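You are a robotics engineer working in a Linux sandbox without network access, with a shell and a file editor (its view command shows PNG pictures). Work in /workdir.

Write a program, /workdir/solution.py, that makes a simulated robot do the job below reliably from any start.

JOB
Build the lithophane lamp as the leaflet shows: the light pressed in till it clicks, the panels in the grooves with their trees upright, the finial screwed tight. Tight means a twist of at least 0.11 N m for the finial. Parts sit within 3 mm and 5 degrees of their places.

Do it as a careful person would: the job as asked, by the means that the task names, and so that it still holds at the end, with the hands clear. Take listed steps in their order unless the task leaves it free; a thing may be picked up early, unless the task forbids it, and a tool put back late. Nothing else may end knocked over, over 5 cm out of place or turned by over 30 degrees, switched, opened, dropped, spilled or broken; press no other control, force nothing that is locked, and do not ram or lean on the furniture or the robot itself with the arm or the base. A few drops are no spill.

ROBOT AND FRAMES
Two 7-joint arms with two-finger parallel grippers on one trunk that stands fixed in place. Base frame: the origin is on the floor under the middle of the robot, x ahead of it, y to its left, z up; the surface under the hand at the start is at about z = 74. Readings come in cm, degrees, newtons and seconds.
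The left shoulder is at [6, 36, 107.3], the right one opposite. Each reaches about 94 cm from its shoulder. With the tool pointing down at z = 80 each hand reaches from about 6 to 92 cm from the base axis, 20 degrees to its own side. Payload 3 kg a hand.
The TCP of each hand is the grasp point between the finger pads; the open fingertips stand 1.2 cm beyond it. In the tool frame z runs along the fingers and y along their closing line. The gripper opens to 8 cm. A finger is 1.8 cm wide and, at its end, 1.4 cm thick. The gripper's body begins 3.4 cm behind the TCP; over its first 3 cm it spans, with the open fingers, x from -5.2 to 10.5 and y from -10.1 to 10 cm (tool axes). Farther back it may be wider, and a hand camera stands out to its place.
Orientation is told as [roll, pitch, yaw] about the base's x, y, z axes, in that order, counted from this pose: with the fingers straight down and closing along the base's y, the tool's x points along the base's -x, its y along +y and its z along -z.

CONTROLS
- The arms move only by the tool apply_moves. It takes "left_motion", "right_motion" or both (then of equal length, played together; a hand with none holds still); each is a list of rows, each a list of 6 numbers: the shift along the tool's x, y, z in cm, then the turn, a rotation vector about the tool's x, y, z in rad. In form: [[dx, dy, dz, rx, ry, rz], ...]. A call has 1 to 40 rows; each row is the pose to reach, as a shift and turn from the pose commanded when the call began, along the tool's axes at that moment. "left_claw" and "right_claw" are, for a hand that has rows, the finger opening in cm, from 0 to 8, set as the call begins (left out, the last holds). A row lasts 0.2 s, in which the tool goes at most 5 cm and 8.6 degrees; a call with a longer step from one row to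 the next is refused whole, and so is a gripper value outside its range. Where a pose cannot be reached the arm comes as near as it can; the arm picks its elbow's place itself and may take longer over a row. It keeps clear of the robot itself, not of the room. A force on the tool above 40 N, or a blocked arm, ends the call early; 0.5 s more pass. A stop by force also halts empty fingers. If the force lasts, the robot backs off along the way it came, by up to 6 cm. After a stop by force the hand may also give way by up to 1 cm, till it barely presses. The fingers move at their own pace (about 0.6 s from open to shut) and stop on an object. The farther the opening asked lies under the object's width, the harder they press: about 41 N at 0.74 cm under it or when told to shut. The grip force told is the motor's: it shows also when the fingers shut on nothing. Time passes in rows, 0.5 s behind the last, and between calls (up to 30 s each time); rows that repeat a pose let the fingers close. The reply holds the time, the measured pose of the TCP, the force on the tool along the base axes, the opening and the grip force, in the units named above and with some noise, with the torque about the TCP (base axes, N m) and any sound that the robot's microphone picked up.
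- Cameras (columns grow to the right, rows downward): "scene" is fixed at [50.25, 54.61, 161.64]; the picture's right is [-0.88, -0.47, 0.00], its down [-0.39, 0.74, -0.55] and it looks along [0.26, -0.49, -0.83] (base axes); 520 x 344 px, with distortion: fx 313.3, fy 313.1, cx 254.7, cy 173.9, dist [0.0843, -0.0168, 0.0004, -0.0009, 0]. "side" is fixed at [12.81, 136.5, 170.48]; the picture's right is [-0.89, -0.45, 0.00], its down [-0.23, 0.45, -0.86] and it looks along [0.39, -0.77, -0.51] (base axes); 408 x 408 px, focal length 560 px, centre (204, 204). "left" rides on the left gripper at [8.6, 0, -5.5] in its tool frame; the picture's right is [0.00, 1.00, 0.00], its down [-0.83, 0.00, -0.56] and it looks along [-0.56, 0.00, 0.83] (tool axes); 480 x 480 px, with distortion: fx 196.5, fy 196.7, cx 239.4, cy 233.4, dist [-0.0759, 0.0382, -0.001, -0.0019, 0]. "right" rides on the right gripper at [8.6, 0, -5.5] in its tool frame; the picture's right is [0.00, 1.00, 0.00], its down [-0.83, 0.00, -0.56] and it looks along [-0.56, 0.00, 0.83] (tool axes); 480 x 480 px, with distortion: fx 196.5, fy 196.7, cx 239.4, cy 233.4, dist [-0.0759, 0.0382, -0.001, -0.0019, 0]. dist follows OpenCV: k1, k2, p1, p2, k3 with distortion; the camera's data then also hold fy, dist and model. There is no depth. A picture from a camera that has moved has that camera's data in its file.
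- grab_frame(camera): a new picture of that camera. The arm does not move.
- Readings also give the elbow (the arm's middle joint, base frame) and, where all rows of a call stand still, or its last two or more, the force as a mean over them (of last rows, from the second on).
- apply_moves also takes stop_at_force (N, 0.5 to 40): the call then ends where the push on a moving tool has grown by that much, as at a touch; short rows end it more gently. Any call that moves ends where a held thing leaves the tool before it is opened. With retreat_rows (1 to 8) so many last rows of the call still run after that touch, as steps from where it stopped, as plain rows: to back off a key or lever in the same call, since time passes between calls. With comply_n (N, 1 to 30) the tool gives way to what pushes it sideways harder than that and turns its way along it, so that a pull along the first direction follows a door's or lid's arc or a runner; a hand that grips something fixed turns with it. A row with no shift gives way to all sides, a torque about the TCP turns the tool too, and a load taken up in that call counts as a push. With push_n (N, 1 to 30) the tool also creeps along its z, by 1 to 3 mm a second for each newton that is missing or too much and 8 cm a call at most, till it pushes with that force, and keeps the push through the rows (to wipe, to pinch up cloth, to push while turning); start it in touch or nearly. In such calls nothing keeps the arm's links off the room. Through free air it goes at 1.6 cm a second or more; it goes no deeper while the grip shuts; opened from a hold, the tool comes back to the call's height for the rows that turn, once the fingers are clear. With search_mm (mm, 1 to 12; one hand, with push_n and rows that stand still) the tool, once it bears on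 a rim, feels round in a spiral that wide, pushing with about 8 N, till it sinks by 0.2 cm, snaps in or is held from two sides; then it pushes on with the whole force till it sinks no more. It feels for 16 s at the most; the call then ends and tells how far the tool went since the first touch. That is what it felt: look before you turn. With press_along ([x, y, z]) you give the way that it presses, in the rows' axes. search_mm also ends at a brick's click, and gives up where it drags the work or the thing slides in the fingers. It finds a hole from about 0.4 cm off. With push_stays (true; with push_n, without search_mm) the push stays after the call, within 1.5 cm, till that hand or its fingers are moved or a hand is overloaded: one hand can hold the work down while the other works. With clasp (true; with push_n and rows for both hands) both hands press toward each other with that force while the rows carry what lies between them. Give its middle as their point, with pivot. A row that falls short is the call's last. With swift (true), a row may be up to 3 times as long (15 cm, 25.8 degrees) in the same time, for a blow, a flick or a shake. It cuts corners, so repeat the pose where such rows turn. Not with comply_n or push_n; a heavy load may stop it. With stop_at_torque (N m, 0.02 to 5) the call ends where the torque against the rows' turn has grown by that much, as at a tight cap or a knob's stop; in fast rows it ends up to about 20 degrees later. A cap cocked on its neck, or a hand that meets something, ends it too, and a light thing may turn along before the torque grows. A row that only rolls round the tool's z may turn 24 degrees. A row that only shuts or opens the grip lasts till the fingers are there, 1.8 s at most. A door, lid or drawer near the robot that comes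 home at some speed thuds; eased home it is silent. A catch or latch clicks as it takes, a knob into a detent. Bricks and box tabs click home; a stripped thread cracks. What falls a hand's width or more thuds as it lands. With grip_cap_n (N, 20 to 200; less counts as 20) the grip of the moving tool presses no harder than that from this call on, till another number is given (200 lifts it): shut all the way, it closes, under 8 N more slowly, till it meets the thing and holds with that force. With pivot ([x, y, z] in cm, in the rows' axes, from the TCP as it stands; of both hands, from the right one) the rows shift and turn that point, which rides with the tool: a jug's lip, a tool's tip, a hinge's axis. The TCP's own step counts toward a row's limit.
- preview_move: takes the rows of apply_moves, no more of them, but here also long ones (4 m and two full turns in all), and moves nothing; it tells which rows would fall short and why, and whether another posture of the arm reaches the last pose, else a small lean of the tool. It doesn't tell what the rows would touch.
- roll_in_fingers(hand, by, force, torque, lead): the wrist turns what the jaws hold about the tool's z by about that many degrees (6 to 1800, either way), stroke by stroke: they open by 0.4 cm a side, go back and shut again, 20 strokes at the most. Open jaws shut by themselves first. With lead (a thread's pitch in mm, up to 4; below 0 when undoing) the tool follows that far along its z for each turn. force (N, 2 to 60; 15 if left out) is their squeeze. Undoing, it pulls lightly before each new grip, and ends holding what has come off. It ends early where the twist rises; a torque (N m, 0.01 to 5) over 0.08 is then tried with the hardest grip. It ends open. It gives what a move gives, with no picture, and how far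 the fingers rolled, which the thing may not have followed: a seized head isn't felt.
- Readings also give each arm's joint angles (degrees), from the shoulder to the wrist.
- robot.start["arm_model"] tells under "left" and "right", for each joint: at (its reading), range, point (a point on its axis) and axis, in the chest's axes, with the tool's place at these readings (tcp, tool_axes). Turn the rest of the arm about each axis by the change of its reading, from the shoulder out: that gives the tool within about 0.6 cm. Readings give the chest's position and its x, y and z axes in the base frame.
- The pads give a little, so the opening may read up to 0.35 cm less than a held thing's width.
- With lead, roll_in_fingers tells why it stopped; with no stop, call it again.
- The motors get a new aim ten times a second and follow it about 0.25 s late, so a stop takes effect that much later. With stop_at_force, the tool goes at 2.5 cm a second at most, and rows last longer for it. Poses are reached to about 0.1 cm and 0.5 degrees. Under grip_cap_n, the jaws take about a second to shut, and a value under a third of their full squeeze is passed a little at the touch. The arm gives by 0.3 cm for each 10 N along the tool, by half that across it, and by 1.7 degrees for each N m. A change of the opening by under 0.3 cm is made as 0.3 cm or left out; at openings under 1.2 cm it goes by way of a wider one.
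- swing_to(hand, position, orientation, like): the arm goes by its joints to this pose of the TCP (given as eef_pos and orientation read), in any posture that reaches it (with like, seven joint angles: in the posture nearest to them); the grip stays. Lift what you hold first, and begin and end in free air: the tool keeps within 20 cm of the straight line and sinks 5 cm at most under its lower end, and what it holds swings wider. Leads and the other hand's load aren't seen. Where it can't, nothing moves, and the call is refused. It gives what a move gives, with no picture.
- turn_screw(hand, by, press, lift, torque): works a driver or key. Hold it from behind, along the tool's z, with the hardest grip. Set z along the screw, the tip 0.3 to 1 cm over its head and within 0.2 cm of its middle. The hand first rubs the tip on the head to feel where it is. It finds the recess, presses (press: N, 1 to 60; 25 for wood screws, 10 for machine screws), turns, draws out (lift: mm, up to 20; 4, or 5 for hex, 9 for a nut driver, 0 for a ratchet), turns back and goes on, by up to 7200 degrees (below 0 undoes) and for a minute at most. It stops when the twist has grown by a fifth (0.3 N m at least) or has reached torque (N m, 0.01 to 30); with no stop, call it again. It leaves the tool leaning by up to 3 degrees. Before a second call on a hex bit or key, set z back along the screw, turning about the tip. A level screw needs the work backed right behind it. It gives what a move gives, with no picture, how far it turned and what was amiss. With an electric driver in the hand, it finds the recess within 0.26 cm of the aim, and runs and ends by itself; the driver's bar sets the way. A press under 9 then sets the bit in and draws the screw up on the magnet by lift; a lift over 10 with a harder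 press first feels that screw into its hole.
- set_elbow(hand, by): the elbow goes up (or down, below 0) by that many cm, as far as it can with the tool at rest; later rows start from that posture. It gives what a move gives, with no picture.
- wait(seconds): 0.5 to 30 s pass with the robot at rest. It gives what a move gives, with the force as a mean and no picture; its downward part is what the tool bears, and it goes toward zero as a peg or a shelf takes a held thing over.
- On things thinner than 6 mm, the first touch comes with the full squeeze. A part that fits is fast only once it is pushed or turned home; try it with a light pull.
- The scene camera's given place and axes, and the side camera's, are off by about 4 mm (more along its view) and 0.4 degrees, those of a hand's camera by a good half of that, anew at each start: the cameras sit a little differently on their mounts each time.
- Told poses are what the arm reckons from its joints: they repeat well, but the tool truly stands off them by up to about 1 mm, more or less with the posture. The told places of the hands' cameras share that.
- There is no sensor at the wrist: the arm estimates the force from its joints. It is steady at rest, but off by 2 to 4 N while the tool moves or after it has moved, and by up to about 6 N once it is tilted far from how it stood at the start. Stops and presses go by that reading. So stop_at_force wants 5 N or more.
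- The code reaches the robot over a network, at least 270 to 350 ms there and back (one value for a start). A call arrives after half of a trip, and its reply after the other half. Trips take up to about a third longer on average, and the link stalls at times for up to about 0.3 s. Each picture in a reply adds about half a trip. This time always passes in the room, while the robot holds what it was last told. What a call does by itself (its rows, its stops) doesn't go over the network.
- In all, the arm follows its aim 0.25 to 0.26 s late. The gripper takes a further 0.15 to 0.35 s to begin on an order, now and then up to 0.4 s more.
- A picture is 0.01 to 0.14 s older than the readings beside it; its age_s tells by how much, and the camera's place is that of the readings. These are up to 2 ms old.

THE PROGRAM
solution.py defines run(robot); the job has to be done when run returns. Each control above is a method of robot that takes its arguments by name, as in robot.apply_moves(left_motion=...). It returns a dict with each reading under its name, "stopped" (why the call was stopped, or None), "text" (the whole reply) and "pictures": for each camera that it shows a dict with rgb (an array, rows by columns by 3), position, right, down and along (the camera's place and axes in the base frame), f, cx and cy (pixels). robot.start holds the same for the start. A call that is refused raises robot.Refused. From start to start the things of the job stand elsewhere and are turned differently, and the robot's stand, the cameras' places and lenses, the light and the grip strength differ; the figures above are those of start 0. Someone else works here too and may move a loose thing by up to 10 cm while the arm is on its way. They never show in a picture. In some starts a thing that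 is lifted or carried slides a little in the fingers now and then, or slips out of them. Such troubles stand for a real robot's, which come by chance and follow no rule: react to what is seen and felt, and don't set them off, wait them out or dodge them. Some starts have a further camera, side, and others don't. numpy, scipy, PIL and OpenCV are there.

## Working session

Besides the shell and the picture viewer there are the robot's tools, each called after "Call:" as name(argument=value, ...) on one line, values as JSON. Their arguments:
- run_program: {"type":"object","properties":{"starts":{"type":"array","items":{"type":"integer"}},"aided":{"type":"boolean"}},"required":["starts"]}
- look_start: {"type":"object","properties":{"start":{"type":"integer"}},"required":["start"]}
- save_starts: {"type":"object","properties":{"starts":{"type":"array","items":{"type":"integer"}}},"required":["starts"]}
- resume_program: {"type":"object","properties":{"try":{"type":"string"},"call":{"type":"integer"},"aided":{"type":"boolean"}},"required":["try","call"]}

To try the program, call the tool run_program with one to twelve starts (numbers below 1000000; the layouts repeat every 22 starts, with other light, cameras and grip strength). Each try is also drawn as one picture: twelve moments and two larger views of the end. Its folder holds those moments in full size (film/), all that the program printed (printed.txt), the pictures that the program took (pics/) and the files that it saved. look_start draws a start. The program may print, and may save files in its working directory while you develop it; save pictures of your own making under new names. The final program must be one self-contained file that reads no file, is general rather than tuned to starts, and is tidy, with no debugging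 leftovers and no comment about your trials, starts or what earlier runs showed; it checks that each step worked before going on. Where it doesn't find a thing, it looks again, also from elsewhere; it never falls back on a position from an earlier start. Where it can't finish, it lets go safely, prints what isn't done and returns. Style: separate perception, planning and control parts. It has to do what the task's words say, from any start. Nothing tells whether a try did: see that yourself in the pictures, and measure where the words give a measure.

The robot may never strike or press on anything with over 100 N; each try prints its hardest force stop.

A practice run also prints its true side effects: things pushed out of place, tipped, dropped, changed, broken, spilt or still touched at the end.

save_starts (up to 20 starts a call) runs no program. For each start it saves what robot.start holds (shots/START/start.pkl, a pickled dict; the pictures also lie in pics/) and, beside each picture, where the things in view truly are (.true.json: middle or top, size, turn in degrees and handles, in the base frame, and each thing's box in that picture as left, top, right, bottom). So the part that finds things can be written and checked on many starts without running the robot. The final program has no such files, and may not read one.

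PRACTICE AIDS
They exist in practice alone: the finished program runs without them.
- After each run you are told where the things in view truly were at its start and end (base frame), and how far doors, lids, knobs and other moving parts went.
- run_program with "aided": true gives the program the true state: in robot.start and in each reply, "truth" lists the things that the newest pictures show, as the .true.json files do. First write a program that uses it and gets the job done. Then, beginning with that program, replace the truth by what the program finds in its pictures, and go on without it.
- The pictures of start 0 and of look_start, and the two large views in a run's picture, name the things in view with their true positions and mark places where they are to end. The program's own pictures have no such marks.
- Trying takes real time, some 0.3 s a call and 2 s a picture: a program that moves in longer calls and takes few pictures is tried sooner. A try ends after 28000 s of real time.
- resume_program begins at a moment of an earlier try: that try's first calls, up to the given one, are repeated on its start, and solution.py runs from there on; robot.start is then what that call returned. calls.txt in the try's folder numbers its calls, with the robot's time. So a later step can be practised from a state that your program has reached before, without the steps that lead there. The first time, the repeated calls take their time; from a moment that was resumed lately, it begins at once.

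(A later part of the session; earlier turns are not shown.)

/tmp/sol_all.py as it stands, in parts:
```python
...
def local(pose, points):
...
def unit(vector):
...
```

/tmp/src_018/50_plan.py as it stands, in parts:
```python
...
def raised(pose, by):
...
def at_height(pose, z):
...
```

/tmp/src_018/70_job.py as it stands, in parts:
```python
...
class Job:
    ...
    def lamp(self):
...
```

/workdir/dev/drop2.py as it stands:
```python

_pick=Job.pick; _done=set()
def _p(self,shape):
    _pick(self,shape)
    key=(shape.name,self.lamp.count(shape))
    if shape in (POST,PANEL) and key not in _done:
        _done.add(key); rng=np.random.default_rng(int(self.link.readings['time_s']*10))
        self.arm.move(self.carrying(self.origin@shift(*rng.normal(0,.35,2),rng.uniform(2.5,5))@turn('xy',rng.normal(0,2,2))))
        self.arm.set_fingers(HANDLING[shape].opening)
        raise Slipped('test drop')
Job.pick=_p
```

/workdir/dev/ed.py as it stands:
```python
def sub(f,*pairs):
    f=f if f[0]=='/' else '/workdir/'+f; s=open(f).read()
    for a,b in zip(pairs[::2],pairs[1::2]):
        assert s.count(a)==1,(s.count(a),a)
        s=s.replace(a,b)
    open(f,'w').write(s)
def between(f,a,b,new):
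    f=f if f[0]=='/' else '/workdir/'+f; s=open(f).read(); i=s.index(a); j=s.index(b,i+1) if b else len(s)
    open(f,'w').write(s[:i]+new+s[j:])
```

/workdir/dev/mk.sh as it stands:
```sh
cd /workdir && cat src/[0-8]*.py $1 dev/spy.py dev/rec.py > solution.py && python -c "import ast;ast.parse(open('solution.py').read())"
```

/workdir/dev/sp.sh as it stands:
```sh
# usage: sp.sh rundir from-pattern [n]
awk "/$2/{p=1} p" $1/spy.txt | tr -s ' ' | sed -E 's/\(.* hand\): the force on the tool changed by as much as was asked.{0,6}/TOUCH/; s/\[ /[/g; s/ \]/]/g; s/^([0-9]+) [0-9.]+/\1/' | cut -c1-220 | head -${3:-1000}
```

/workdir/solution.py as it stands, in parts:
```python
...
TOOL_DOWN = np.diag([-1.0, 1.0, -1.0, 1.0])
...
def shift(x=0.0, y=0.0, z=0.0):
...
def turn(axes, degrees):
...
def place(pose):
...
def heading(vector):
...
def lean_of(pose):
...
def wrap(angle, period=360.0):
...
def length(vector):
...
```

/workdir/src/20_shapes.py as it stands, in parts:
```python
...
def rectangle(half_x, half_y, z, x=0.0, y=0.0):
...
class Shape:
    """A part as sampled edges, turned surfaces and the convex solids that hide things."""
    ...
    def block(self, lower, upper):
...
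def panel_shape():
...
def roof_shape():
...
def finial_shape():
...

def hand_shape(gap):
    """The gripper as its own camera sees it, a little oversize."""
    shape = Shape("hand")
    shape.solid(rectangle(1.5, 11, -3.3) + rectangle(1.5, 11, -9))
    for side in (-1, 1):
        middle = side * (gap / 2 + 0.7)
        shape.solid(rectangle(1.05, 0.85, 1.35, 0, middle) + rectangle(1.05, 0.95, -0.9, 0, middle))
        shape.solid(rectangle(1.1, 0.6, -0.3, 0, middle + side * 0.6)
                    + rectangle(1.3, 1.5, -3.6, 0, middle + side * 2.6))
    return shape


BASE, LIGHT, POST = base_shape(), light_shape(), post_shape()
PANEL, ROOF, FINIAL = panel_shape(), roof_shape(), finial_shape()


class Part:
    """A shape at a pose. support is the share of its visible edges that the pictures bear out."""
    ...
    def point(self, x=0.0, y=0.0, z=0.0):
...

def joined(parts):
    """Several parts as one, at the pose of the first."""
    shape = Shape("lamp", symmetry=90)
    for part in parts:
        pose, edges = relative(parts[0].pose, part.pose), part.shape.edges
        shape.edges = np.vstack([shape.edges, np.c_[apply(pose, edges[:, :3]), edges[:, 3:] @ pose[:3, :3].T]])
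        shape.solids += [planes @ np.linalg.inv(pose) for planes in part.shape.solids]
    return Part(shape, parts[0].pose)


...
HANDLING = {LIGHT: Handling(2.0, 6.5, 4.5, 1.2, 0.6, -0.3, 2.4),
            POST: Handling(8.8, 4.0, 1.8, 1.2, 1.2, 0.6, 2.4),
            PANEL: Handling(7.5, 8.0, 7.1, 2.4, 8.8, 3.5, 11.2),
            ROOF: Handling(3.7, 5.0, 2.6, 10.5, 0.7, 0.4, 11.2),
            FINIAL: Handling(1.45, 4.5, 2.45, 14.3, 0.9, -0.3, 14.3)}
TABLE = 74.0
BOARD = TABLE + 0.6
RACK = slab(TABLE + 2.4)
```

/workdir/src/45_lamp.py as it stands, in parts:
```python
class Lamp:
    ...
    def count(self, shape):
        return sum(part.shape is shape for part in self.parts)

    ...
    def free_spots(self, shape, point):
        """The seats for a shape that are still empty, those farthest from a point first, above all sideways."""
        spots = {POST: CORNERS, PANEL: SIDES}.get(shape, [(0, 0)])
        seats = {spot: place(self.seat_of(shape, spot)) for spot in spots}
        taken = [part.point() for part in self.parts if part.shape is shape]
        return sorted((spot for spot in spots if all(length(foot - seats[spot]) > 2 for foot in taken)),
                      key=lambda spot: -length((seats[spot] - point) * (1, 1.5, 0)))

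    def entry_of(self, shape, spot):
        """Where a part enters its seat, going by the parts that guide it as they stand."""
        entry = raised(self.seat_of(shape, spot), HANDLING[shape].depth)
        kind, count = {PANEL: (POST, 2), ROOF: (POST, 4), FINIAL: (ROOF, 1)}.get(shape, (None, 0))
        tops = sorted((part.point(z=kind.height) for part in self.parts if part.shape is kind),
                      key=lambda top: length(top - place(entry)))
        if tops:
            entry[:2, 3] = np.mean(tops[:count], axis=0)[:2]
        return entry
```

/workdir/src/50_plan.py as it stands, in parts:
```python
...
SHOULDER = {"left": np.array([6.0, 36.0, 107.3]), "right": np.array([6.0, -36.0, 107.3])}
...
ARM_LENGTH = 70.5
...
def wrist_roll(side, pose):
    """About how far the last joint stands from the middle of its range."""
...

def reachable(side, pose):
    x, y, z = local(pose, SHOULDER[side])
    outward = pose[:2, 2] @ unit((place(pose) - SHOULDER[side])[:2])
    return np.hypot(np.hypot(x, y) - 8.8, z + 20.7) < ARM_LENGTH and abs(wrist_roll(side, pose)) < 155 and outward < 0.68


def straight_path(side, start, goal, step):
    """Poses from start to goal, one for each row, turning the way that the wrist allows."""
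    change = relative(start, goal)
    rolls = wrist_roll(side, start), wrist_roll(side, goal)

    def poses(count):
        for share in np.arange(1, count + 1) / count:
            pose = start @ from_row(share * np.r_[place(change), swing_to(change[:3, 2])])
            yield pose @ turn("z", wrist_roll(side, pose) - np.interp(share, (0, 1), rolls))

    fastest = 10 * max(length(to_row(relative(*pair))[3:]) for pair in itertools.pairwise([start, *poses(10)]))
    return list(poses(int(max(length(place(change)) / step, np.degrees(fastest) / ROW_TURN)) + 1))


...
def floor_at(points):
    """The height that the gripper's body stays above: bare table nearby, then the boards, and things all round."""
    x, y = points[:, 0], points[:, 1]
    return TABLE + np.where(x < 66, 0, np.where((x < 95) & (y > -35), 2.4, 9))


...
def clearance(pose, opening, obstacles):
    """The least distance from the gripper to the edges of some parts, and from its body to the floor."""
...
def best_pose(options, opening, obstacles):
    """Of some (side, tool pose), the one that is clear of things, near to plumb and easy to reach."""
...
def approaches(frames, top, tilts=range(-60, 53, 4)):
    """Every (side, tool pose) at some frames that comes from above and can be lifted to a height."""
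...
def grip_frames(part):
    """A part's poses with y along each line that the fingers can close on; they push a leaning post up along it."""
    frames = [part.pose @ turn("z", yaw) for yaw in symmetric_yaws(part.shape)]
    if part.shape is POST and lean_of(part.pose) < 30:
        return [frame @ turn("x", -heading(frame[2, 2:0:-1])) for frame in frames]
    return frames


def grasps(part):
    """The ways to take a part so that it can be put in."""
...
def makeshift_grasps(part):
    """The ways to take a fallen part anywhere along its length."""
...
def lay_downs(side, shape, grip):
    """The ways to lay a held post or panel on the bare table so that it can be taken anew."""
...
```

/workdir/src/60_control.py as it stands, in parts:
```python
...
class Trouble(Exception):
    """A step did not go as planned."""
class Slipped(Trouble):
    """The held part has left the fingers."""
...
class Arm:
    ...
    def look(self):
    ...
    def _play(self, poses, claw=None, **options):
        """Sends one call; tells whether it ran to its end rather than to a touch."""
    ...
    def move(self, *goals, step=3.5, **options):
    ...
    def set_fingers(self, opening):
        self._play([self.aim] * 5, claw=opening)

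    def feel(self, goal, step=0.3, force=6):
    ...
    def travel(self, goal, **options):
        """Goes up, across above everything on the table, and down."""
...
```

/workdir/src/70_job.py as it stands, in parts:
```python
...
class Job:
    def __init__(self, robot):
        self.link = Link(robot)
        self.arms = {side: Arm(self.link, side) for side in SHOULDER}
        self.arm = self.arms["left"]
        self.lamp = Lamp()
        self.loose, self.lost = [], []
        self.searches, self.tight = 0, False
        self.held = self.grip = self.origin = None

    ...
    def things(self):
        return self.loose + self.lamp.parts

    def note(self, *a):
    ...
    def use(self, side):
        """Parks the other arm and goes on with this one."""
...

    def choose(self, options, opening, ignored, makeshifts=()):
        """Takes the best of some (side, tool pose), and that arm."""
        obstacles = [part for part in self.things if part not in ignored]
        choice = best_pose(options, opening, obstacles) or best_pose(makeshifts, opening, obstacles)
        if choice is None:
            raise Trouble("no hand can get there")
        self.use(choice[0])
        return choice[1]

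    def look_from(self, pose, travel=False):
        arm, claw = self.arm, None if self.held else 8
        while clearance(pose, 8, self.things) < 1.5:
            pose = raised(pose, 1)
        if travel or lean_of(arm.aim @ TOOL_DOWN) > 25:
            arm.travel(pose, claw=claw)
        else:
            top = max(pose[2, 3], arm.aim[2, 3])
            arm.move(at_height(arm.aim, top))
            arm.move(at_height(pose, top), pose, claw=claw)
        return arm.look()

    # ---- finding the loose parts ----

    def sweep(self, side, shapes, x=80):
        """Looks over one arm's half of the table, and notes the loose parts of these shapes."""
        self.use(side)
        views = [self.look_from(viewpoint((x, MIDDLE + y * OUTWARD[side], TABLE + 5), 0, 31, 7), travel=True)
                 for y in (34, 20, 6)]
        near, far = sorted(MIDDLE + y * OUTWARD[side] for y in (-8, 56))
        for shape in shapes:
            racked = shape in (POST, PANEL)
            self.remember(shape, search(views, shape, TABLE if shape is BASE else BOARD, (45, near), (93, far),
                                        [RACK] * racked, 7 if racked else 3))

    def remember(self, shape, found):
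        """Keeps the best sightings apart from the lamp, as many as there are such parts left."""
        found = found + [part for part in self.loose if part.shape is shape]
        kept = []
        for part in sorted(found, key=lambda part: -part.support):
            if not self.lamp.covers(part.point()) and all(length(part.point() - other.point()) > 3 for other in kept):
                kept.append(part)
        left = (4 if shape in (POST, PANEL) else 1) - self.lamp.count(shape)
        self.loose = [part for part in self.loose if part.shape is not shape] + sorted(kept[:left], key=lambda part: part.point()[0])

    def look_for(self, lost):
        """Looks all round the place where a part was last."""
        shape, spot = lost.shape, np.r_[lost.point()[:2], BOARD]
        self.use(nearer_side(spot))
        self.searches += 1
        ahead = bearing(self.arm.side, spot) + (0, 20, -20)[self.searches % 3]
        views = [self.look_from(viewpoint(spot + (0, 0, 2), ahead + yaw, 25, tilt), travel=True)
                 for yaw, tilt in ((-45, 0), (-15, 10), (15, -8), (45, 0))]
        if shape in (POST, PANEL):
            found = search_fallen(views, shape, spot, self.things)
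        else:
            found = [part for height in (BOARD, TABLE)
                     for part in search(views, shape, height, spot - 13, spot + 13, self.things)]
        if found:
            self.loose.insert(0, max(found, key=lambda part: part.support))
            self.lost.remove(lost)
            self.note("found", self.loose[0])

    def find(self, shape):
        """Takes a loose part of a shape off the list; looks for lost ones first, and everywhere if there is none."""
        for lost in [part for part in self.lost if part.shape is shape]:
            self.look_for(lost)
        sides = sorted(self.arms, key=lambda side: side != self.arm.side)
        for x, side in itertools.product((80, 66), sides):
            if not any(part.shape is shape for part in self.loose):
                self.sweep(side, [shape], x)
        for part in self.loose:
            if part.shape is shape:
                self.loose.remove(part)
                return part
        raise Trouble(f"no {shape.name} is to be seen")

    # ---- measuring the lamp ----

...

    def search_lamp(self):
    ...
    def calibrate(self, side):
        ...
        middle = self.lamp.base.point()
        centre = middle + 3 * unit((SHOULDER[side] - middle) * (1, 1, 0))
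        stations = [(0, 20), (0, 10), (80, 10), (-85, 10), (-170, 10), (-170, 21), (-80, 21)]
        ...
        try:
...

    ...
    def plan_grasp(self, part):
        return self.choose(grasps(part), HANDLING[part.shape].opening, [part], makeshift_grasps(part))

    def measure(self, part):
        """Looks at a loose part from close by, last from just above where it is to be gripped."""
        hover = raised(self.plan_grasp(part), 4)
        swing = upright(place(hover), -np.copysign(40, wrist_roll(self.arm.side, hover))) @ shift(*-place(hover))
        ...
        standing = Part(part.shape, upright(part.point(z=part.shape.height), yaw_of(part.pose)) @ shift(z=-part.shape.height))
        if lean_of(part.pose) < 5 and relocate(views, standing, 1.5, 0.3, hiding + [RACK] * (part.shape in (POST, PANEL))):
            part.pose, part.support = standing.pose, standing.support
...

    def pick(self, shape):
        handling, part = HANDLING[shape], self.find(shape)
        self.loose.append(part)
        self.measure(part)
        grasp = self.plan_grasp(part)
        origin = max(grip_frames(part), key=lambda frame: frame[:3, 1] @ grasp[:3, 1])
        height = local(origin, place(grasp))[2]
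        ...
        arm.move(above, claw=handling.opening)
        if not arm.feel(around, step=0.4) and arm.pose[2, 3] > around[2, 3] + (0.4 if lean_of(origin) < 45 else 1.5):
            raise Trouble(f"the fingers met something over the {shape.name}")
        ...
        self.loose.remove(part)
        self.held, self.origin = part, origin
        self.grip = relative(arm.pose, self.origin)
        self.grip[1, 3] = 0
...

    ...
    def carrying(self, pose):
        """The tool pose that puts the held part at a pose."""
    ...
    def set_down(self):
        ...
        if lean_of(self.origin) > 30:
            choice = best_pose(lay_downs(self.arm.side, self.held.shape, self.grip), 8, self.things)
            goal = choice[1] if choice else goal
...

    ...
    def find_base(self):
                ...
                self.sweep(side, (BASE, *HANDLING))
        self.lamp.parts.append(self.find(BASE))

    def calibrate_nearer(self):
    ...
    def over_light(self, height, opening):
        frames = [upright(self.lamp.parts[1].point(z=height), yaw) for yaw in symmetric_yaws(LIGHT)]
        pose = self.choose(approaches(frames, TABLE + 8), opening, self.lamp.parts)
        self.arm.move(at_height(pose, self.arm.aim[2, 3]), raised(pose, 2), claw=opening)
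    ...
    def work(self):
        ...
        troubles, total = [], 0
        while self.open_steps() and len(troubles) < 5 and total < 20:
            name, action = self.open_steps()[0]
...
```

View /workdir/view/a.png

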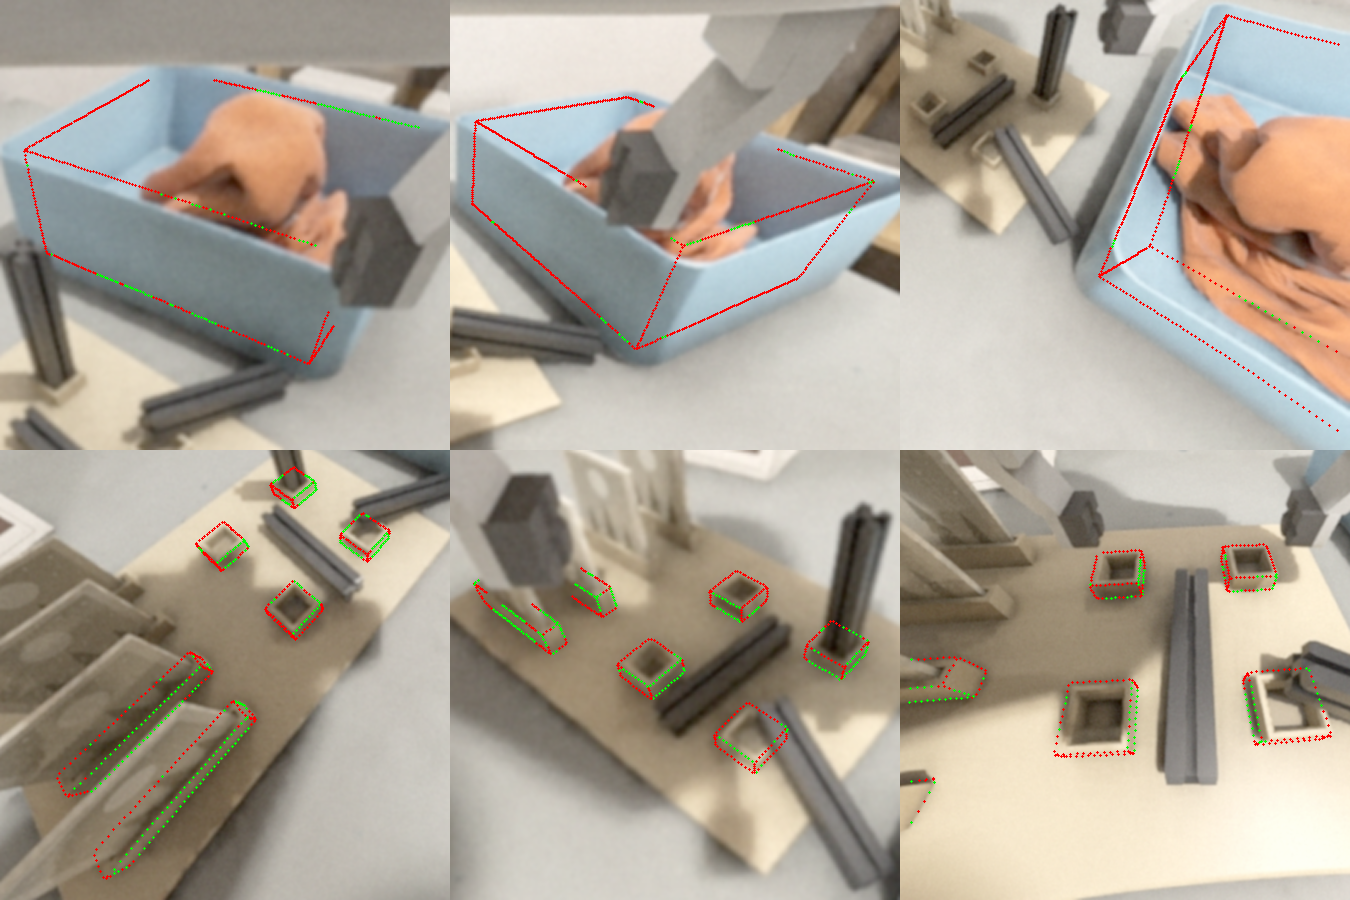

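```bash
cd /workdir && python - <<'E'
exec(open('dev/ed.py').read())
sub('src/20_shapes.py','''def hand_shape(''','''def holder_shape(half_x, half_y, height):
    shape = Shape("holder")
    shape.block(rectangle(half_x, half_y, 0), rectangle(half_x, half_y, height))
    return shape


def hand_shape(''','''PANEL, ROOF, FINIAL = panel_shape(), roof_shape(), finial_shape()
''','''PANEL, ROOF, FINIAL = panel_shape(), roof_shape(), finial_shape()
HOLDERS = {POST: holder_shape(1.33, 1.33, 1.2), PANEL: holder_shape(0.6, 4.0, 1.8)}
''')
sub('src/50_plan.py','(y > -35)','(y > -36.5)','''    if part.shape is POST and lean_of(part.pose) < 30:
        return [frame @ turn("x", -heading(frame[2, 2:0:-1])) for frame in frames]
''','''    if part.shape is POST and lean_of(part.pose) < 30:
        return [frame @ turn("x", -heading(frame[2, 2:0:-1])) for frame in frames]
    if part.shape is POST and lean_of(part.pose) > 60:
        return [frame @ turn("z", wrap(heading(frame[2]), 90)) for frame in frames]
''','''"""A part's poses with y along each line that the fingers can close on; they push a leaning post up along it."""''',
'''"""A part's poses with y along each line that the fingers can close on, once they have squared it."""''')
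sub('src/60_control.py','''        self._play([self.aim] * 5, claw=opening)
''','''        """Shuts or opens the fingers; where they open against something, they come off it again."""
        self._play([self.aim] * 6, claw=opening)
        if self.gap < opening - 0.3:
            self._play([self.aim] * 6, claw=max(self.gap - 0.5, 0))
''')
between('src/70_job.py','    def choose(','    def look_from(','''    def best(self, options, opening, ignored=()):
        return best_pose(options, opening, [part for part in self.things if part not in ignored])

    def take(self, choice):
        """Goes on with the arm of a chosen (side, tool pose), and gives that pose."""
        if choice is None:
            raise Trouble("no hand can get there")
        self.use(choice[0])
        return choice[1]

''')
between('src/70_job.py','    def look_from(','    # ---- finding','''    def look_from(self, pose, travel=False):
        arm, claw = self.arm, None if self.held else 8
        while clearance(pose, 8, self.things) < 1.5:
            pose = raised(pose, 1)
        top = max(pose[2, 3], arm.aim[2, 3])
        if top > arm.aim[2, 3] and arm.gap < 7.5:
            arm.move(at_height(arm.aim, top))
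        if travel or lean_of(arm.aim @ TOOL_DOWN) > 25:
            arm.travel(pose, claw=claw)
        else:
            arm.move(at_height(arm.aim, top), at_height(pose, top), pose, claw=claw)
        return arm.look()

''')
between('src/70_job.py','    def find(','    # ---- measuring the lamp','''    def lose(self, part):
        self.loose.remove(part)
        self.lost.append(part)

    def find(self, shape):
        """The loose parts of a shape; looks for lost ones first, and everywhere if there is none."""
        for lost in of_shape(shape, self.lost):
            self.look_for(lost)
        sides = sorted(self.arms, key=lambda side: side != self.arm.side)
        for x, side in itertools.product((80, 66), sides):
            if not of_shape(shape, self.loose):
                self.sweep(side, [shape], x)
        if not of_shape(shape, self.loose):
            raise Trouble(f"no {shape.name} is to be seen")
        return of_shape(shape, self.loose)

''')
sub('src/70_job.py','''        self.loose, self.lost = [], []
''','''        self.loose, self.lost, self.holders = [], [], []
''','''        return self.loose + self.lamp.parts
''','''        return self.loose + self.lamp.parts + self.holders
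''','''        return self.choose(grasps(part), HANDLING[part.shape].opening, [part], makeshift_grasps(part))
''','''        opening = HANDLING[part.shape].opening
        return self.best(grasps(part), opening, [part]) or self.best(makeshift_grasps(part), opening, [part])
''','raised(self.plan_grasp(part), 4)','raised(self.take(self.plan_grasp(part)), 4)',
'''            self.loose.remove(part)
            self.lost.append(part)
            raise Trouble(f"the {part.shape.name} is not where''','''            self.lose(part)
            raise Trouble(f"the {part.shape.name} is not where''',
'''        handling, part = HANDLING[shape], self.find(shape)
        self.loose.append(part)
        self.measure(part)
        grasp = self.plan_grasp(part)
''','''        handling, part = HANDLING[shape], self.next_part(shape)
        self.measure(part)
        grasp = self.take(self.plan_grasp(part))
''','''    def measure(self, part):''','''    def next_part(self, shape):
        """The first loose part that a hand can get at; should it give trouble, the others come before it."""
        for part in self.find(shape):
            if self.plan_grasp(part):
                self.loose.sort(key=lambda other: other is part)
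                return part
        self.lose(part)
        raise Trouble(f"no hand can get at the {shape.name}")

    def measure(self, part):''',
'''        self.held, self.origin = part, origin
''','''        if shape in HOLDERS and lean_of(part.pose) < 2:
            self.holders.append(Part(HOLDERS[shape], at_height(part.pose, BOARD)))
        self.held, self.origin = part, origin
''','''            racked = shape in (POST, PANEL)
''','''            racked = shape in HOLDERS
''','''        if shape in (POST, PANEL):
            found = search_fallen''','''        if shape in HOLDERS:
            found = search_fallen''','[RACK] * (part.shape in (POST, PANEL))','[RACK] * (part.shape in HOLDERS)',
'''        found = found + [part for part in self.loose if part.shape is shape]
        kept = []
        for part in sorted(found,''','''        kept = []
        for part in sorted(found + of_shape(shape, self.loose),''',
'''        left = (4 if shape in (POST, PANEL) else 1) - self.lamp.count(shape)
        self.loose = [part for part in self.loose if part.shape is not shape] + sorted(kept[:left], key=lambda part: part.point()[0])
''','''        left = (4 if shape in HOLDERS else 1) - self.lamp.count(shape)
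        self.loose = [part for part in self.loose if part.shape is not shape]
        self.loose += sorted(kept[:left], key=lambda part: part.point()[0])
''','''        self.lamp.parts.append(self.find(BASE))
''','''        self.lamp.parts += self.find(BASE)
        self.loose.remove(self.lamp.base)
''','self.choose(approaches(frames, TABLE + 8), opening, self.lamp.parts)','self.take(self.best(approaches(frames, TABLE + 8), opening, self.lamp.parts))',
'choice = best_pose(lay_downs(self.arm.side, self.held.shape, self.grip), 8, self.things)','choice = self.best(lay_downs(self.arm.side, self.held.shape, self.grip), 8)')
sub('src/20_shapes.py','def joined(','''def of_shape(shape, parts):
    return [part for part in parts if part.shape is shape]


def joined(''')
sub('src/45_lamp.py','sum(part.shape is shape for part in self.parts)','len(of_shape(shape, self.parts))',
'[part.point() for part in self.parts if part.shape is shape]','[part.point() for part in of_shape(shape, self.parts)]',
'for part in self.parts if part.shape is kind)','for part in of_shape(kind, self.parts))')
open('dev/drop2.py','w').write('''
_pick=Job.pick; _n={POST:DROPS[0],PANEL:DROPS[1]}; _at=[]
def _p(self,shape):
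    _pick(self,shape)
    if _n.get(shape) and lean_of(self.origin)<2 and all(length(a-place(self.origin))>2 for a in _at):
        _n[shape]-=1; _at.append(place(self.origin)); rng=np.random.default_rng(int(self.link.readings['time_s']*10))
        self.arm.move(self.carrying(self.origin@shift(*rng.normal(0,.35,2),rng.uniform(2.5,5))@turn('xy',rng.normal(0,2,2))))
        self.arm.set_fingers(HANDLING[shape].opening)
        raise Slipped('test drop')
Job.pick=_p
'''.replace('DROPS','(2,3)'))
E
python dev/res.py runs/025_start15 dev/drop2.py; python -m pyflakes solution.py 2>&1 | head
```

```text
python3.13: No module named pyflakes
```

Call:
resume_program(try="025_start15", call=104, aided=true)

```text
start 15: the program ran to its end; ended at 255 s after 10 calls; force stops 0; side effects: lamp post0 is still touched; picture: runs/027_start15/film.png
truly, at the start (base frame, cm): lamp base middle [81.6, 12.1, 75.2], turned -91.0 degrees; grooved post middle [75.0, -17.7, 79.6], turned -96.0 degrees; picture panel middle [73.7, -7.0, 78.6], turned -96.0 degrees; grooved post middle [83.4, -18.5, 79.6], turned -96.0 degrees; picture panel middle [78.1, -7.4, 78.6], turned -96.0 degrees; grooved post middle [74.2, -25.6, 79.6], turned -96.0 degrees; picture panel middle [82.5, -7.9, 78.6], turned -96.0 degrees; grooved post middle [82.6, -26.5, 79.6], turned -96.0 degrees; picture panel middle [86.8, -8.3, 78.6], turned -96.0 degrees; lamp roof middle [78.1, 42.6, 76.9], turned -83.0 degrees; puck light middle [84.3, 28.3, 75.6], turned -83.0 degrees; finial middle [75.4, 27.2, 76.1], turned -83.0 degrees; lamp roof board middle [78.8, 36.7, 74.3], turned -83.0 degrees; lamp panel board middle [79.4, -16.1, 75.2], turned -96.0 degrees
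truly, at the end (base frame, cm): lamp base middle [56.0, 4.0, 75.2], turned -89.0 degrees; grooved post middle [75.0, -17.7, 92.7], turned -96.0 degrees; picture panel middle [73.7, -7.0, 78.6], turned -96.0 degrees; grooved post middle [83.4, -18.5, 79.6], turned -96.0 degrees; picture panel middle [78.1, -7.4, 78.6], turned -96.0 degrees; grooved post middle [74.2, -25.6, 79.6], turned -96.0 degrees; picture panel middle [82.5, -7.9, 78.6], turned -96.0 degrees; grooved post middle [82.6, -26.5, 79.6], turned -96.0 degrees; picture panel middle [86.8, -8.3, 78.6], turned -96.0 degrees; lamp roof middle [78.1, 42.6, 76.9], turned -83.0 degrees; puck light middle [56.0, 4.0, 76.2], turned -117.0 degrees; finial middle [75.4, 27.2, 76.1], turned -83.0 degrees; lamp panel board middle [79.4, -16.1, 75.2], turned -96.0 degrees; orange t-shirt middle [81.1, -47.2, 77.6], its own corners (two of the hem, then the upper outer ends) [[81.5, -55.1, 74.5], [80.7, -47.9, 74.5], [90.9, -42.3, 74.5], [73.4, -52.7, 74.5]], the middle of its top edge [83.3, -38.8, 74.9], 21% lying open; laundry bin middle [82.0, -47.5, 78.2], turned 0.0 degrees; lamp roof board middle [78.8, 36.7, 74.3], turned -83.0 degrees
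t(POST) == 4, lambda: self.install(POST)),
                                                   ~~~~~~~~~~~~^^^^^^
  File "solution.py", line 1397, in install
    self.pick(shape)
    ~~~~~~~~~^^^^^^^
  File "solution.py", line 1617, in g
    _say(name,*[x.name if isinstance(x,Shape) else x for x in a if isinstance(x,(Shape,str,tuple,int))]); return f(self,*a,**k)
                                                                                                                 ~^^^^^^^^^^^^^
  File "solution.py", line 1576, in _p
    if _n.get(shape) and lean_of(self.origin)<2 and all(length(a-place(self.origin))>2 for a in _at):
       ^^^^^^
AttributeError: 'str' object has no attribute 'get'
```

```bash
cd /workdir && sed -i 's/\b_n\b/_drops/g' dev/drop2.py && python dev/res.py runs/025_start15 dev/drop2.py
```

```text
(no output)
```

Call:
resume_program(try="025_start15", call=104, aided=true)

```text
start 15: the program ran to its end; ended at 1142 s after 291 calls; force stops 0; side effects: none; picture: runs/028_start15/film.png
truly, at the start (base frame, cm): lamp base middle [81.6, 12.1, 75.2], turned -91.0 degrees; grooved post middle [75.0, -17.7, 79.6], turned -96.0 degrees; picture panel middle [73.7, -7.0, 78.6], turned -96.0 degrees; grooved post middle [83.4, -18.5, 79.6], turned -96.0 degrees; picture panel middle [78.1, -7.4, 78.6], turned -96.0 degrees; grooved post middle [74.2, -25.6, 79.6], turned -96.0 degrees; picture panel middle [82.5, -7.9, 78.6], turned -96.0 degrees; grooved post middle [82.6, -26.5, 79.6], turned -96.0 degrees; picture panel middle [86.8, -8.3, 78.6], turned -96.0 degrees; lamp roof middle [78.1, 42.6, 76.9], turned -83.0 degrees; puck light middle [84.3, 28.3, 75.6], turned -83.0 degrees; finial middle [75.4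, 27.2, 76.1], turned -83.0 degrees; lamp roof board middle [78.8, 36.7, 74.3], turned -83.0 degrees; lamp panel board middle [79.4, -16.1, 75.2], turned -96.0 degrees
truly, at the end (base frame, cm): lamp base middle [56.0, 4.0, 75.2], turned -89.0 degrees; grooved post middle [60.0, 8.1, 80.2], turned 1.0 degrees; picture panel middle [52.1, 3.9, 80.4], turned -89.0 degrees; grooved post middle [51.9, 7.9, 80.2], turned 2.0 degrees; picture panel middle [56.0, 8.0, 80.4], turned 1.0 degrees; grooved post middle [60.1, 0.1, 80.2], turned -89.0 degrees; picture panel middle [79.0, -8.8, 76.6], turned -81.0 degrees; grooved post middle [52.1, -0.1, 80.2], turned 1.0 degrees; picture panel middle [60.0, 4.1, 80.4], turned -90.0 degrees; lamp roof middle [78.1, 42.6, 76.9], turned -83.0 degrees; puck light middle [56.0, 4.0, 76.2], turned -117.0 degrees; finial middle [75.4, 27.2, 76.1], turned -83.0 degrees; lamp roof board middle [78.8, 36.7, 74.3], turned -83.0 degrees; orange t-shirt middle [81.1, -47.2, 77.6], its own corners (two of the hem, then the upper outer ends) [[81.5, -55.1, 74.5], [80.7, -47.9, 74.5], [90.9, -42.3, 74.5], [73.4, -52.7, 74.5]], the middle of its top edge [83.3, -38.8, 74.9], 21% lying open; lamp panel board middle [79.5, -16.1, 75.2], turned -96.0 degrees; laundry bin middle [82.0, -47.5, 78.2], turned 0.0 degrees
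put the posts in: test drop
put the posts in: test drop
put the panels in: test drop
put the panels in: the panel cannot be put in as it is gripped
put the panels in: test drop
put the panels in: test drop
put the panels in: no hand can get at the panel
put the panels in: no hand can get at the panel
put the panels in: no hand can get at the panel
put the panels in: no hand can get at the panel
put the panels in: no hand can get at the panel
Not done: put the panels in; put the roof on; start the finial on its stud; screw the finial tight
```

```bash
cd /workdir && sh dev/sp.sh runs/028_start15 "pick" 400 | grep "##\|!" | cut -c1-130
```

```text
5 ## measure post [75.01 -17.81 79.57] s0.28 err [0.01 -0.11 -0.03] yaw 0.0 lean 0.1/0
12 ## trouble put the posts in test drop
22 ## found post [75.05 -17.87 79.56] s0.22 err [-0.05 -0.17 -0.04] yaw -1.8 lean 0.1/0
26 ## measure post [75.02 -17.87 79.6] s0.26 err [-0.08 -0.17 0.] yaw 0.0 lean 0.0/0
35 ## aim post [60. 7.97 81.35] s0.00 err [0.1 -0.03 -0.45] yaw -0.2 lean 0.0/1
36 ! [60.01, 7.89, 84.0] [0.5, 0.7, -1.7] 12 TOUCH
37 ## sunk 1.159
43 ## check post [60.03 7.99 80.15] s0.24 err [0.13 -0.01 -0.05] yaw -0.2 lean 0.1/0 0.033
47 ## measure post [83.4 -18.66 79.52] s0.32 err [0. -0.16 -0.08] yaw -0.2 lean 0.1/0
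54 ## trouble put the posts in test drop
64 ## found post [83.36 -18.67 79.58] s0.25 err [-0.04 -0.17 -0.02] yaw 0.1 lean 0.1/0
68 ## measure post [83.38 -18.67 79.56] s0.32 err [-0.02 -0.17 -0.04] yaw -0.1 lean 0.1/0
76 ## aim post [51.97 7.84 81.36] s0.00 err [0.07 -0.06 -0.44] yaw -0.3 lean 0.1/0
78 ## sunk 1.177
84 ## check post [51.93 7.85 80.16] s0.26 err [0.03 -0.05 -0.04] yaw -0.6 lean 0.2/0 0.022
88 ## measure post [74.18 -25.79 79.62] s0.28 err [-0.02 -0.09 0.02] yaw -0.2 lean 0.0/0
96 ## aim post [60.1 -0.08 81.4] s0.00 err [-0. -0.18 -0.5] yaw -0.0 lean 0.1/0
98 ## sunk 1.168
104 ## check post [60.13 -0.1 80.16] s0.25 err [0.03 -0.1 -0.04] yaw 0.5 lean 0.1/0 0.008
108 ## measure post [82.55 -26.63 79.57] s0.31 err [-0.05 -0.13 -0.03] yaw -0.0 lean 0.0/0
116 ## aim post [52.09 -0.22 81.39] s0.00 err [0.09 -0.02 -0.41] yaw -0.2 lean 0.1/1
118 ## sunk 1.392
124 ## check post [52.01 -0.22 80.16] s0.27 err [0.01 -0.12 -0.04] yaw -0.8 lean 0.1/0 0.047
128 ## measure panel [73.65 -7.13 78.62] s0.30 err [-0.05 -0.13 0.02] yaw 0.1 lean 0.0/0
135 ## trouble put the panels in test drop
144 ## found panel [67.35 -6.63 74.5] s0.38 err [-0.05 -0.13 -0.] yaw 0.3 lean 85.5/85
148 ## measure panel [67.32 -6.63 74.53] s0.40 err [-0.08 -0.13 0.03] yaw 0.3 lean 85.1/85
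150 ! [70.24, -7.0, 75.96] [0.4, 0.8, -0.1] 8 TOUCH
156 ## trouble put the panels in the panel cannot be put in as it is gripped
160 ## measure panel [54.2 -21.02 74.31] s0.37 err [0. -0.12 0.11] yaw 0.2 lean 90.8/90
162 ! [57.68, -20.98, 75.54] [0.9, -2.2, -1.1] 9 TOUCH
168 ## aim panel [51.99 3.77 89.11] s0.00 err [-0.11 -0.23 -0.49] yaw -0.1 lean 0.1/0
171 ## sunk 5.957
176 ## check panel [52.02 3.85 80.32] s0.22 err [-0.08 -0.05 -0.08] yaw -0.6 lean 0.1/0 0.041
180 ## measure panel [78.09 -7.56 78.55] s0.27 err [-0.01 -0.16 -0.05] yaw 0.6 lean 0.0/0
187 ## trouble put the panels in test drop
196 ## found panel [78.14 -7.28 79.39] s0.24 err [0.04 -0.08 -0.01] yaw 0.4 lean 16.2/16
200 ## measure panel [78.1 -7.27 79.42] s0.29 err [-0. -0.07 0.02] yaw 0.3 lean 16.0/16
208 ## aim panel [55.97 7.89 89.08] s0.00 err [0.07 -0.11 -0.42] yaw -0.2 lean 0.1/0
211 ## sunk 5.977
216 ## check panel [56.03 7.95 80.39] s0.17 err [0.03 -0.05 -0.01] yaw -0.6 lean 0.1/0 0.048
220 ## measure panel [82.44 -7.99 78.61] s0.27 err [-0.06 -0.09 0.01] yaw 0.2 lean 0.0/0
227 ## trouble put the panels in test drop
233 ! [78.84, -8.75, 96.46] [1.0, 0.7, -0.9] REACH
236 ## found panel [78.92 -8.94 76.58] s0.33 err [-0.08 -0.14 -0.02] yaw 0.2 lean 90.5/90
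240 ## measure panel [86.82 -8.43 78.57] s0.31 err [-0.08 -0.13 -0.03] yaw 0.2 lean 0.1/0
248 ## aim panel [60.06 4. 89.12] s0.00 err [-0.04 -0.2 -0.48] yaw -0.2 lean 0.2/0
251 ## sunk 5.802
256 ## check panel [60.02 4. 80.39] s0.19 err [0.02 -0.1 -0.01] yaw 0.6 lean 0.3/0 0.082
256 ## trouble put the panels in no hand can get at the panel
262 ! [79.49, -9.97, 96.47] [0.9, 0.7, -0.3] REACH
265 ## found panel [78.94 -8.94 76.55] s0.33 err [-0.06 -0.14 -0.05] yaw 0.2 lean 90.3/90
265 ## trouble put the panels in no hand can get at the panel
270 ! [80.28, -11.05, 96.53] [0.9, 0.9, -0.8] REACH
273 ## found panel [78.94 -8.93 76.56] s0.34 err [-0.06 -0.13 -0.04] yaw 0.1 lean 90.2/90
273 ## trouble put the panels in no hand can get at the panel
279 ! [79.03, -8.63, 96.52] [0.7, 0.8, -0.1] REACH
282 ## found panel [78.93 -8.93 76.57] s0.33 err [-0.07 -0.13 -0.03] yaw 0.2 lean 90.4/90
282 ## trouble put the panels in no hand can get at the panel
287 ! [79.45, -10.06, 96.51] [1.0, -0.2, -0.5] REACH
290 ## found panel [78.93 -8.93 76.57] s0.33 err [-0.07 -0.13 -0.03] yaw 0.1 lean 90.3/90
290 ## trouble put the panels in no hand can get at the panel
```

View /workdir/runs/028_start15/film.png

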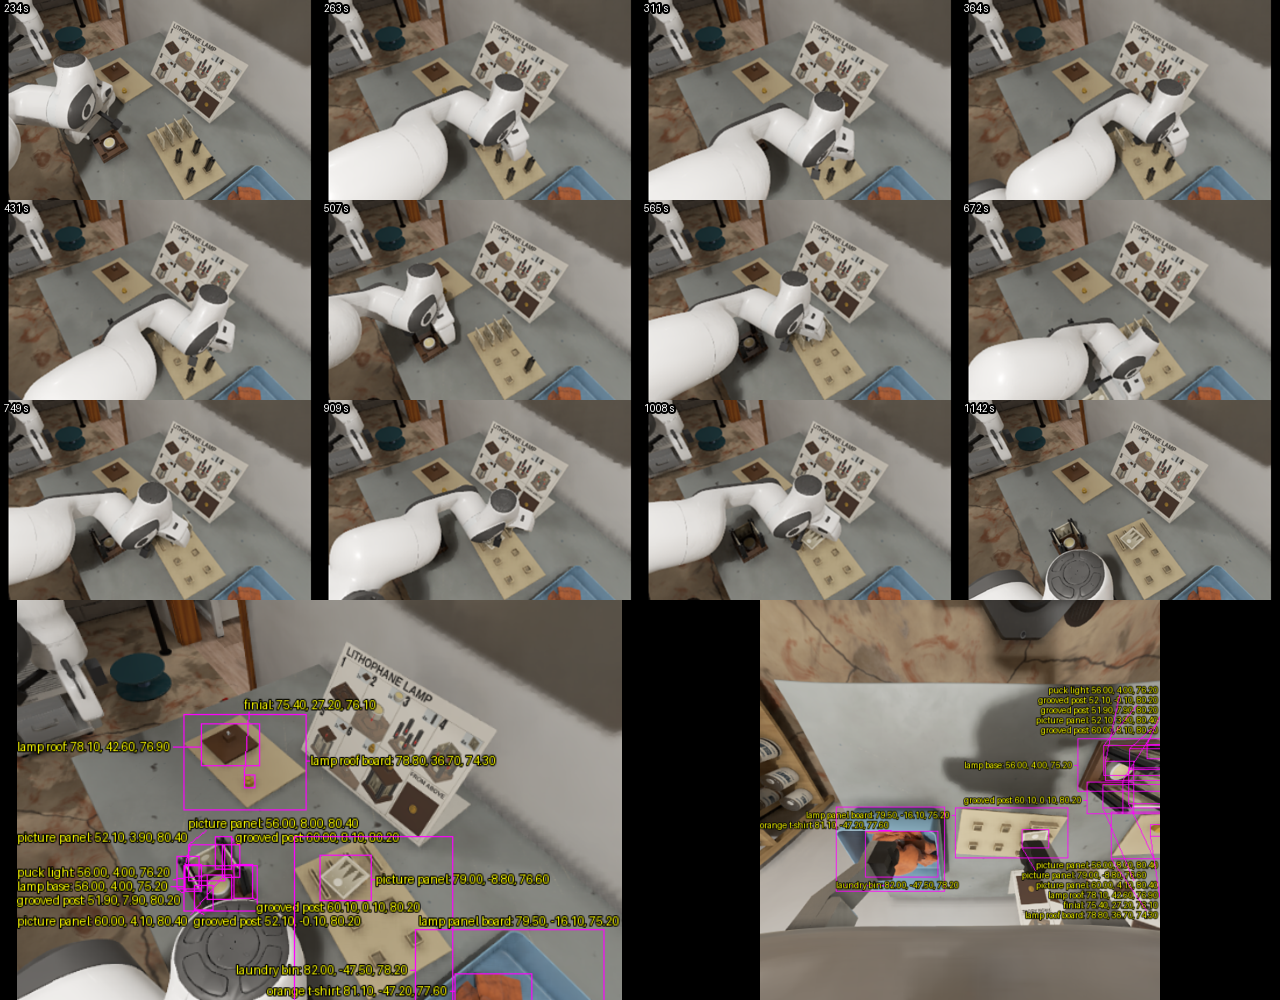

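```bash
cd /workdir && python - <<'E'
exec(open('dev/ed.py').read())
sub('src/70_job.py','''        return self.best(grasps(part), opening, [part]) or self.best(makeshift_grasps(part), opening, [part])
''','''        return (self.best(grasps(part), opening, [part])
                or self.best(makeshift_grasps(part), opening, [part])
                or self.best(makeshift_grasps(part), opening, [part, *self.holders]))
''','(0.4 if lean_of(origin) < 45 else 1.5)','(0.4 if lean_of(origin) < 45 else 1.8)',
'''            pose = raised(pose, 1)
        top =''','''            pose = raised(pose, 1)
        pose = drawn_in(arm.side, pose)
        top =''','len(troubles) < 5 and total < 20','len(troubles) < 8 and total < 30')
between('src/50_plan.py','def reachable(','def straight_path(','''def stretch(side, pose):
    """The distance from the shoulder to the wrist."""
    x, y, z = local(pose, SHOULDER[side])
    return np.hypot(np.hypot(x, y) - 8.8, z + 20.7)


def inward(side, position):
    """The level direction from a position to the shoulder."""
    return unit((SHOULDER[side] - position) * (1, 1, 0))


def reachable(side, pose):
    return (stretch(side, pose) < ARM_LENGTH and abs(wrist_roll(side, pose)) < 155
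            and pose[:3, 2] @ inward(side, place(pose)) > -0.68)


def drawn_in(side, pose):
    """The pose, brought nearer if the arm is too short for it."""
    return shift(*1.1 * max(stretch(side, pose) - ARM_LENGTH, 0) * inward(side, place(pose))) @ pose


''')
sub('src/70_job.py','3 * unit((SHOULDER[side] - middle) * (1, 1, 0))','3 * inward(side, middle)')
E
sed -i 's/(2,3)/(4,2)/g' dev/drop2.py; python dev/res.py runs/025_start17 dev/drop2.py; grep -m1 "pick post" runs/025_start17/spy.txt
```

```text
104 233.8 pick post
```

Call:
resume_program(try="025_start17", call=104, aided=true)

```text
start 17: the program ran to its end; ended at 669 s after 143 calls; force stops 2, the hardest at 40 N; side effects: none; picture: runs/029_start17/film.png
truly, at the start (base frame, cm): lamp base middle [81.2, 9.1, 75.2], turned -112.0 degrees; grooved post middle [75.0, -18.9, 79.6], turned -90.0 degrees; picture panel middle [72.5, -8.4, 78.6], turned -90.0 degrees; grooved post middle [83.4, -18.8, 79.6], turned -90.0 degrees; picture panel middle [76.9, -8.3, 78.6], turned -90.0 degrees; grooved post middle [75.0, -26.9, 79.6], turned -90.0 degrees; picture panel middle [81.3, -8.3, 78.6], turned -90.0 degrees; grooved post middle [83.4, -26.8, 79.6], turned -90.0 degrees; picture panel middle [85.7, -8.3, 78.6], turned -90.0 degrees; lamp roof middle [81.4, 42.1, 76.9], turned -88.0 degrees; puck light middle [86.3, 27.2, 75.6], turned -88.0 degrees; finial middle [77.3, 27.0, 76.1], turned -88.0 degrees; lamp roof board middle [81.6, 36.1, 74.3], turned -88.0 degrees; lamp panel board middle [79.2, -16.8, 75.2], turned -90.0 degrees
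truly, at the end (base frame, cm): lamp base middle [56.0, 4.0, 75.2], turned -90.0 degrees; grooved post middle [54.2, -21.2, 74.9], turned -60.0 degrees; picture panel middle [72.1, -9.4, 78.6], turned -84.0 degrees; grooved post middle [60.0, 7.9, 80.2], turned -1.0 degrees; picture panel middle [76.5, -8.9, 78.6], turned -84.0 degrees; grooved post middle [83.7, -34.7, 74.9], turned 86.0 degrees; picture panel middle [80.8, -8.4, 78.6], turned -84.0 degrees; grooved post middle [54.2, -16.2, 74.9], turned 107.0 degrees; picture panel middle [85.2, -7.9, 78.6], turned -84.0 degrees; lamp roof middle [81.4, 42.1, 76.9], turned -88.0 degrees; puck light middle [56.0, 4.0, 76.2], turned -73.0 degrees; finial middle [77.3, 27.0, 76.1], turned -88.0 degrees; lamp roof board middle [81.6, 36.1, 74.3], turned -88.0 degrees; orange t-shirt middle [81.1, -47.2, 77.6], its own corners (two of the hem, then the upper outer ends) [[81.6, -55.1, 74.5], [80.7, -47.9, 74.5], [90.9, -42.2, 74.5], [73.4, -52.7, 74.5]], the middle of its top edge [83.4, -38.8, 74.9], 21% lying open; lamp panel board middle [79.5, -17.1, 75.2], turned -84.0 degrees; laundry bin middle [82.0, -47.5, 78.2], turned 0.0 degrees
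put the posts in: test drop
put the posts in: the fingers missed the post
put the posts in: test drop
put the posts in: test drop
put the posts in: no hand can get at the post
put the posts in: the post cannot be put in as it is gripped
put the posts in: the post cannot be put in as it is gripped
put the posts in: the right hand met something
put the posts in: the post is not where it was
Not done: put the posts in; put the panels in; put the roof on; start the finial on its stud; screw the finial tight
```

```bash
cd /workdir; sh dev/sp.sh runs/029_start17 "pick" 600 | grep "##\|!" | grep -v "## aim" | cut -c1-130
```

```text
5 ## measure post [74.98 -18.89 79.62] s0.28 err [-0.02 0.01 0.02] yaw 0.7 lean 0.1/0
12 ## trouble put the posts in test drop
22 ## found post [79.07 -22.02 75.65] s0.19 err [-0.03 -0.12 0.15] yaw -14.7 lean 89.8/90
26 ## measure post [84.88 -18.72 79.76] s0.25 err [0.28 0.08 0.06] yaw 7.1 lean 10.9/16
38 ## sunk 1.116
44 ## check post [60.01 7.92 80.28] s0.23 err [0.01 0.02 0.08] yaw 0.4 lean 0.2/0 0.063
48 ## measure post [75.72 -27.46 80.57] s0.13 err [-1.68 -0.06 0.97] yaw -7.8 lean 4.1/15
53 ## trouble put the posts in the fingers missed the post
58 ## measure post [84.63 -26.72 79.66] s0.32 err [0.03 -0.02 0.06] yaw -0.1 lean 0.1/0
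65 ## trouble put the posts in test drop
75 ## found post [80.91 -22.34 77.35] s0.21 err [0.01 -0.04 0.05] yaw -4.3 lean 90.0/90
79 ## measure post [76.26 -27.53 80.3] s0.21 err [-0.04 -0.03 0.7] yaw -1.0 lean 0.1/0
86 ## trouble put the posts in test drop
96 ## found post [86.93 -22.01 75.84] s0.15 err [5.53 -0.31 -1.46] yaw 40.5 lean 90.0/90
96 ## trouble put the posts in no hand can get at the post
104 ## found post [79.93 -22.3 75.62] s0.19 err [0.03 -0.1 0.12] yaw 4.5 lean 89.9/90
108 ## measure post [79.88 -22.37 75.68] s0.26 err [-0.02 -0.17 0.18] yaw 3.7 lean 88.8/90
110 ! [75.94, -22.67, 77.06] [-1.2, -2.1, 0.9] 7 TOUCH
116 ## trouble put the posts in the post cannot be put in as it is gripped
121 ## measure post [54.15 -20.94 75.06] s0.17 err [0.05 -0.04 0.16] yaw 2.8 lean 88.4/90
123 ! [50.72, -22.89, 75.27] [-1.0, -1.4, 0.2] 9 (right hand): the force on the tool passed its limit at 40 N (the reading 
129 ## trouble put the posts in the post cannot be put in as it is gripped
134 ## measure post [54.07 -21.07 75.08] s0.16 err [0.07 -0.07 0.18] yaw 3.5 lean 88.2/90
137 ! [50.59, -23.05, 75.25] [-2.5, -2.9, 1.2] 1 (right hand): the force on the tool passed its limit at 40 N (the reading 
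137 ## trouble put the posts in the right hand met something
142 ## measure post [79.41 -21.1 77.25] s0.02 err [-4.29 13.6 2.35] yaw -9.1 lean 93.6/90
142 ## trouble put the posts in the post is not where it was
```

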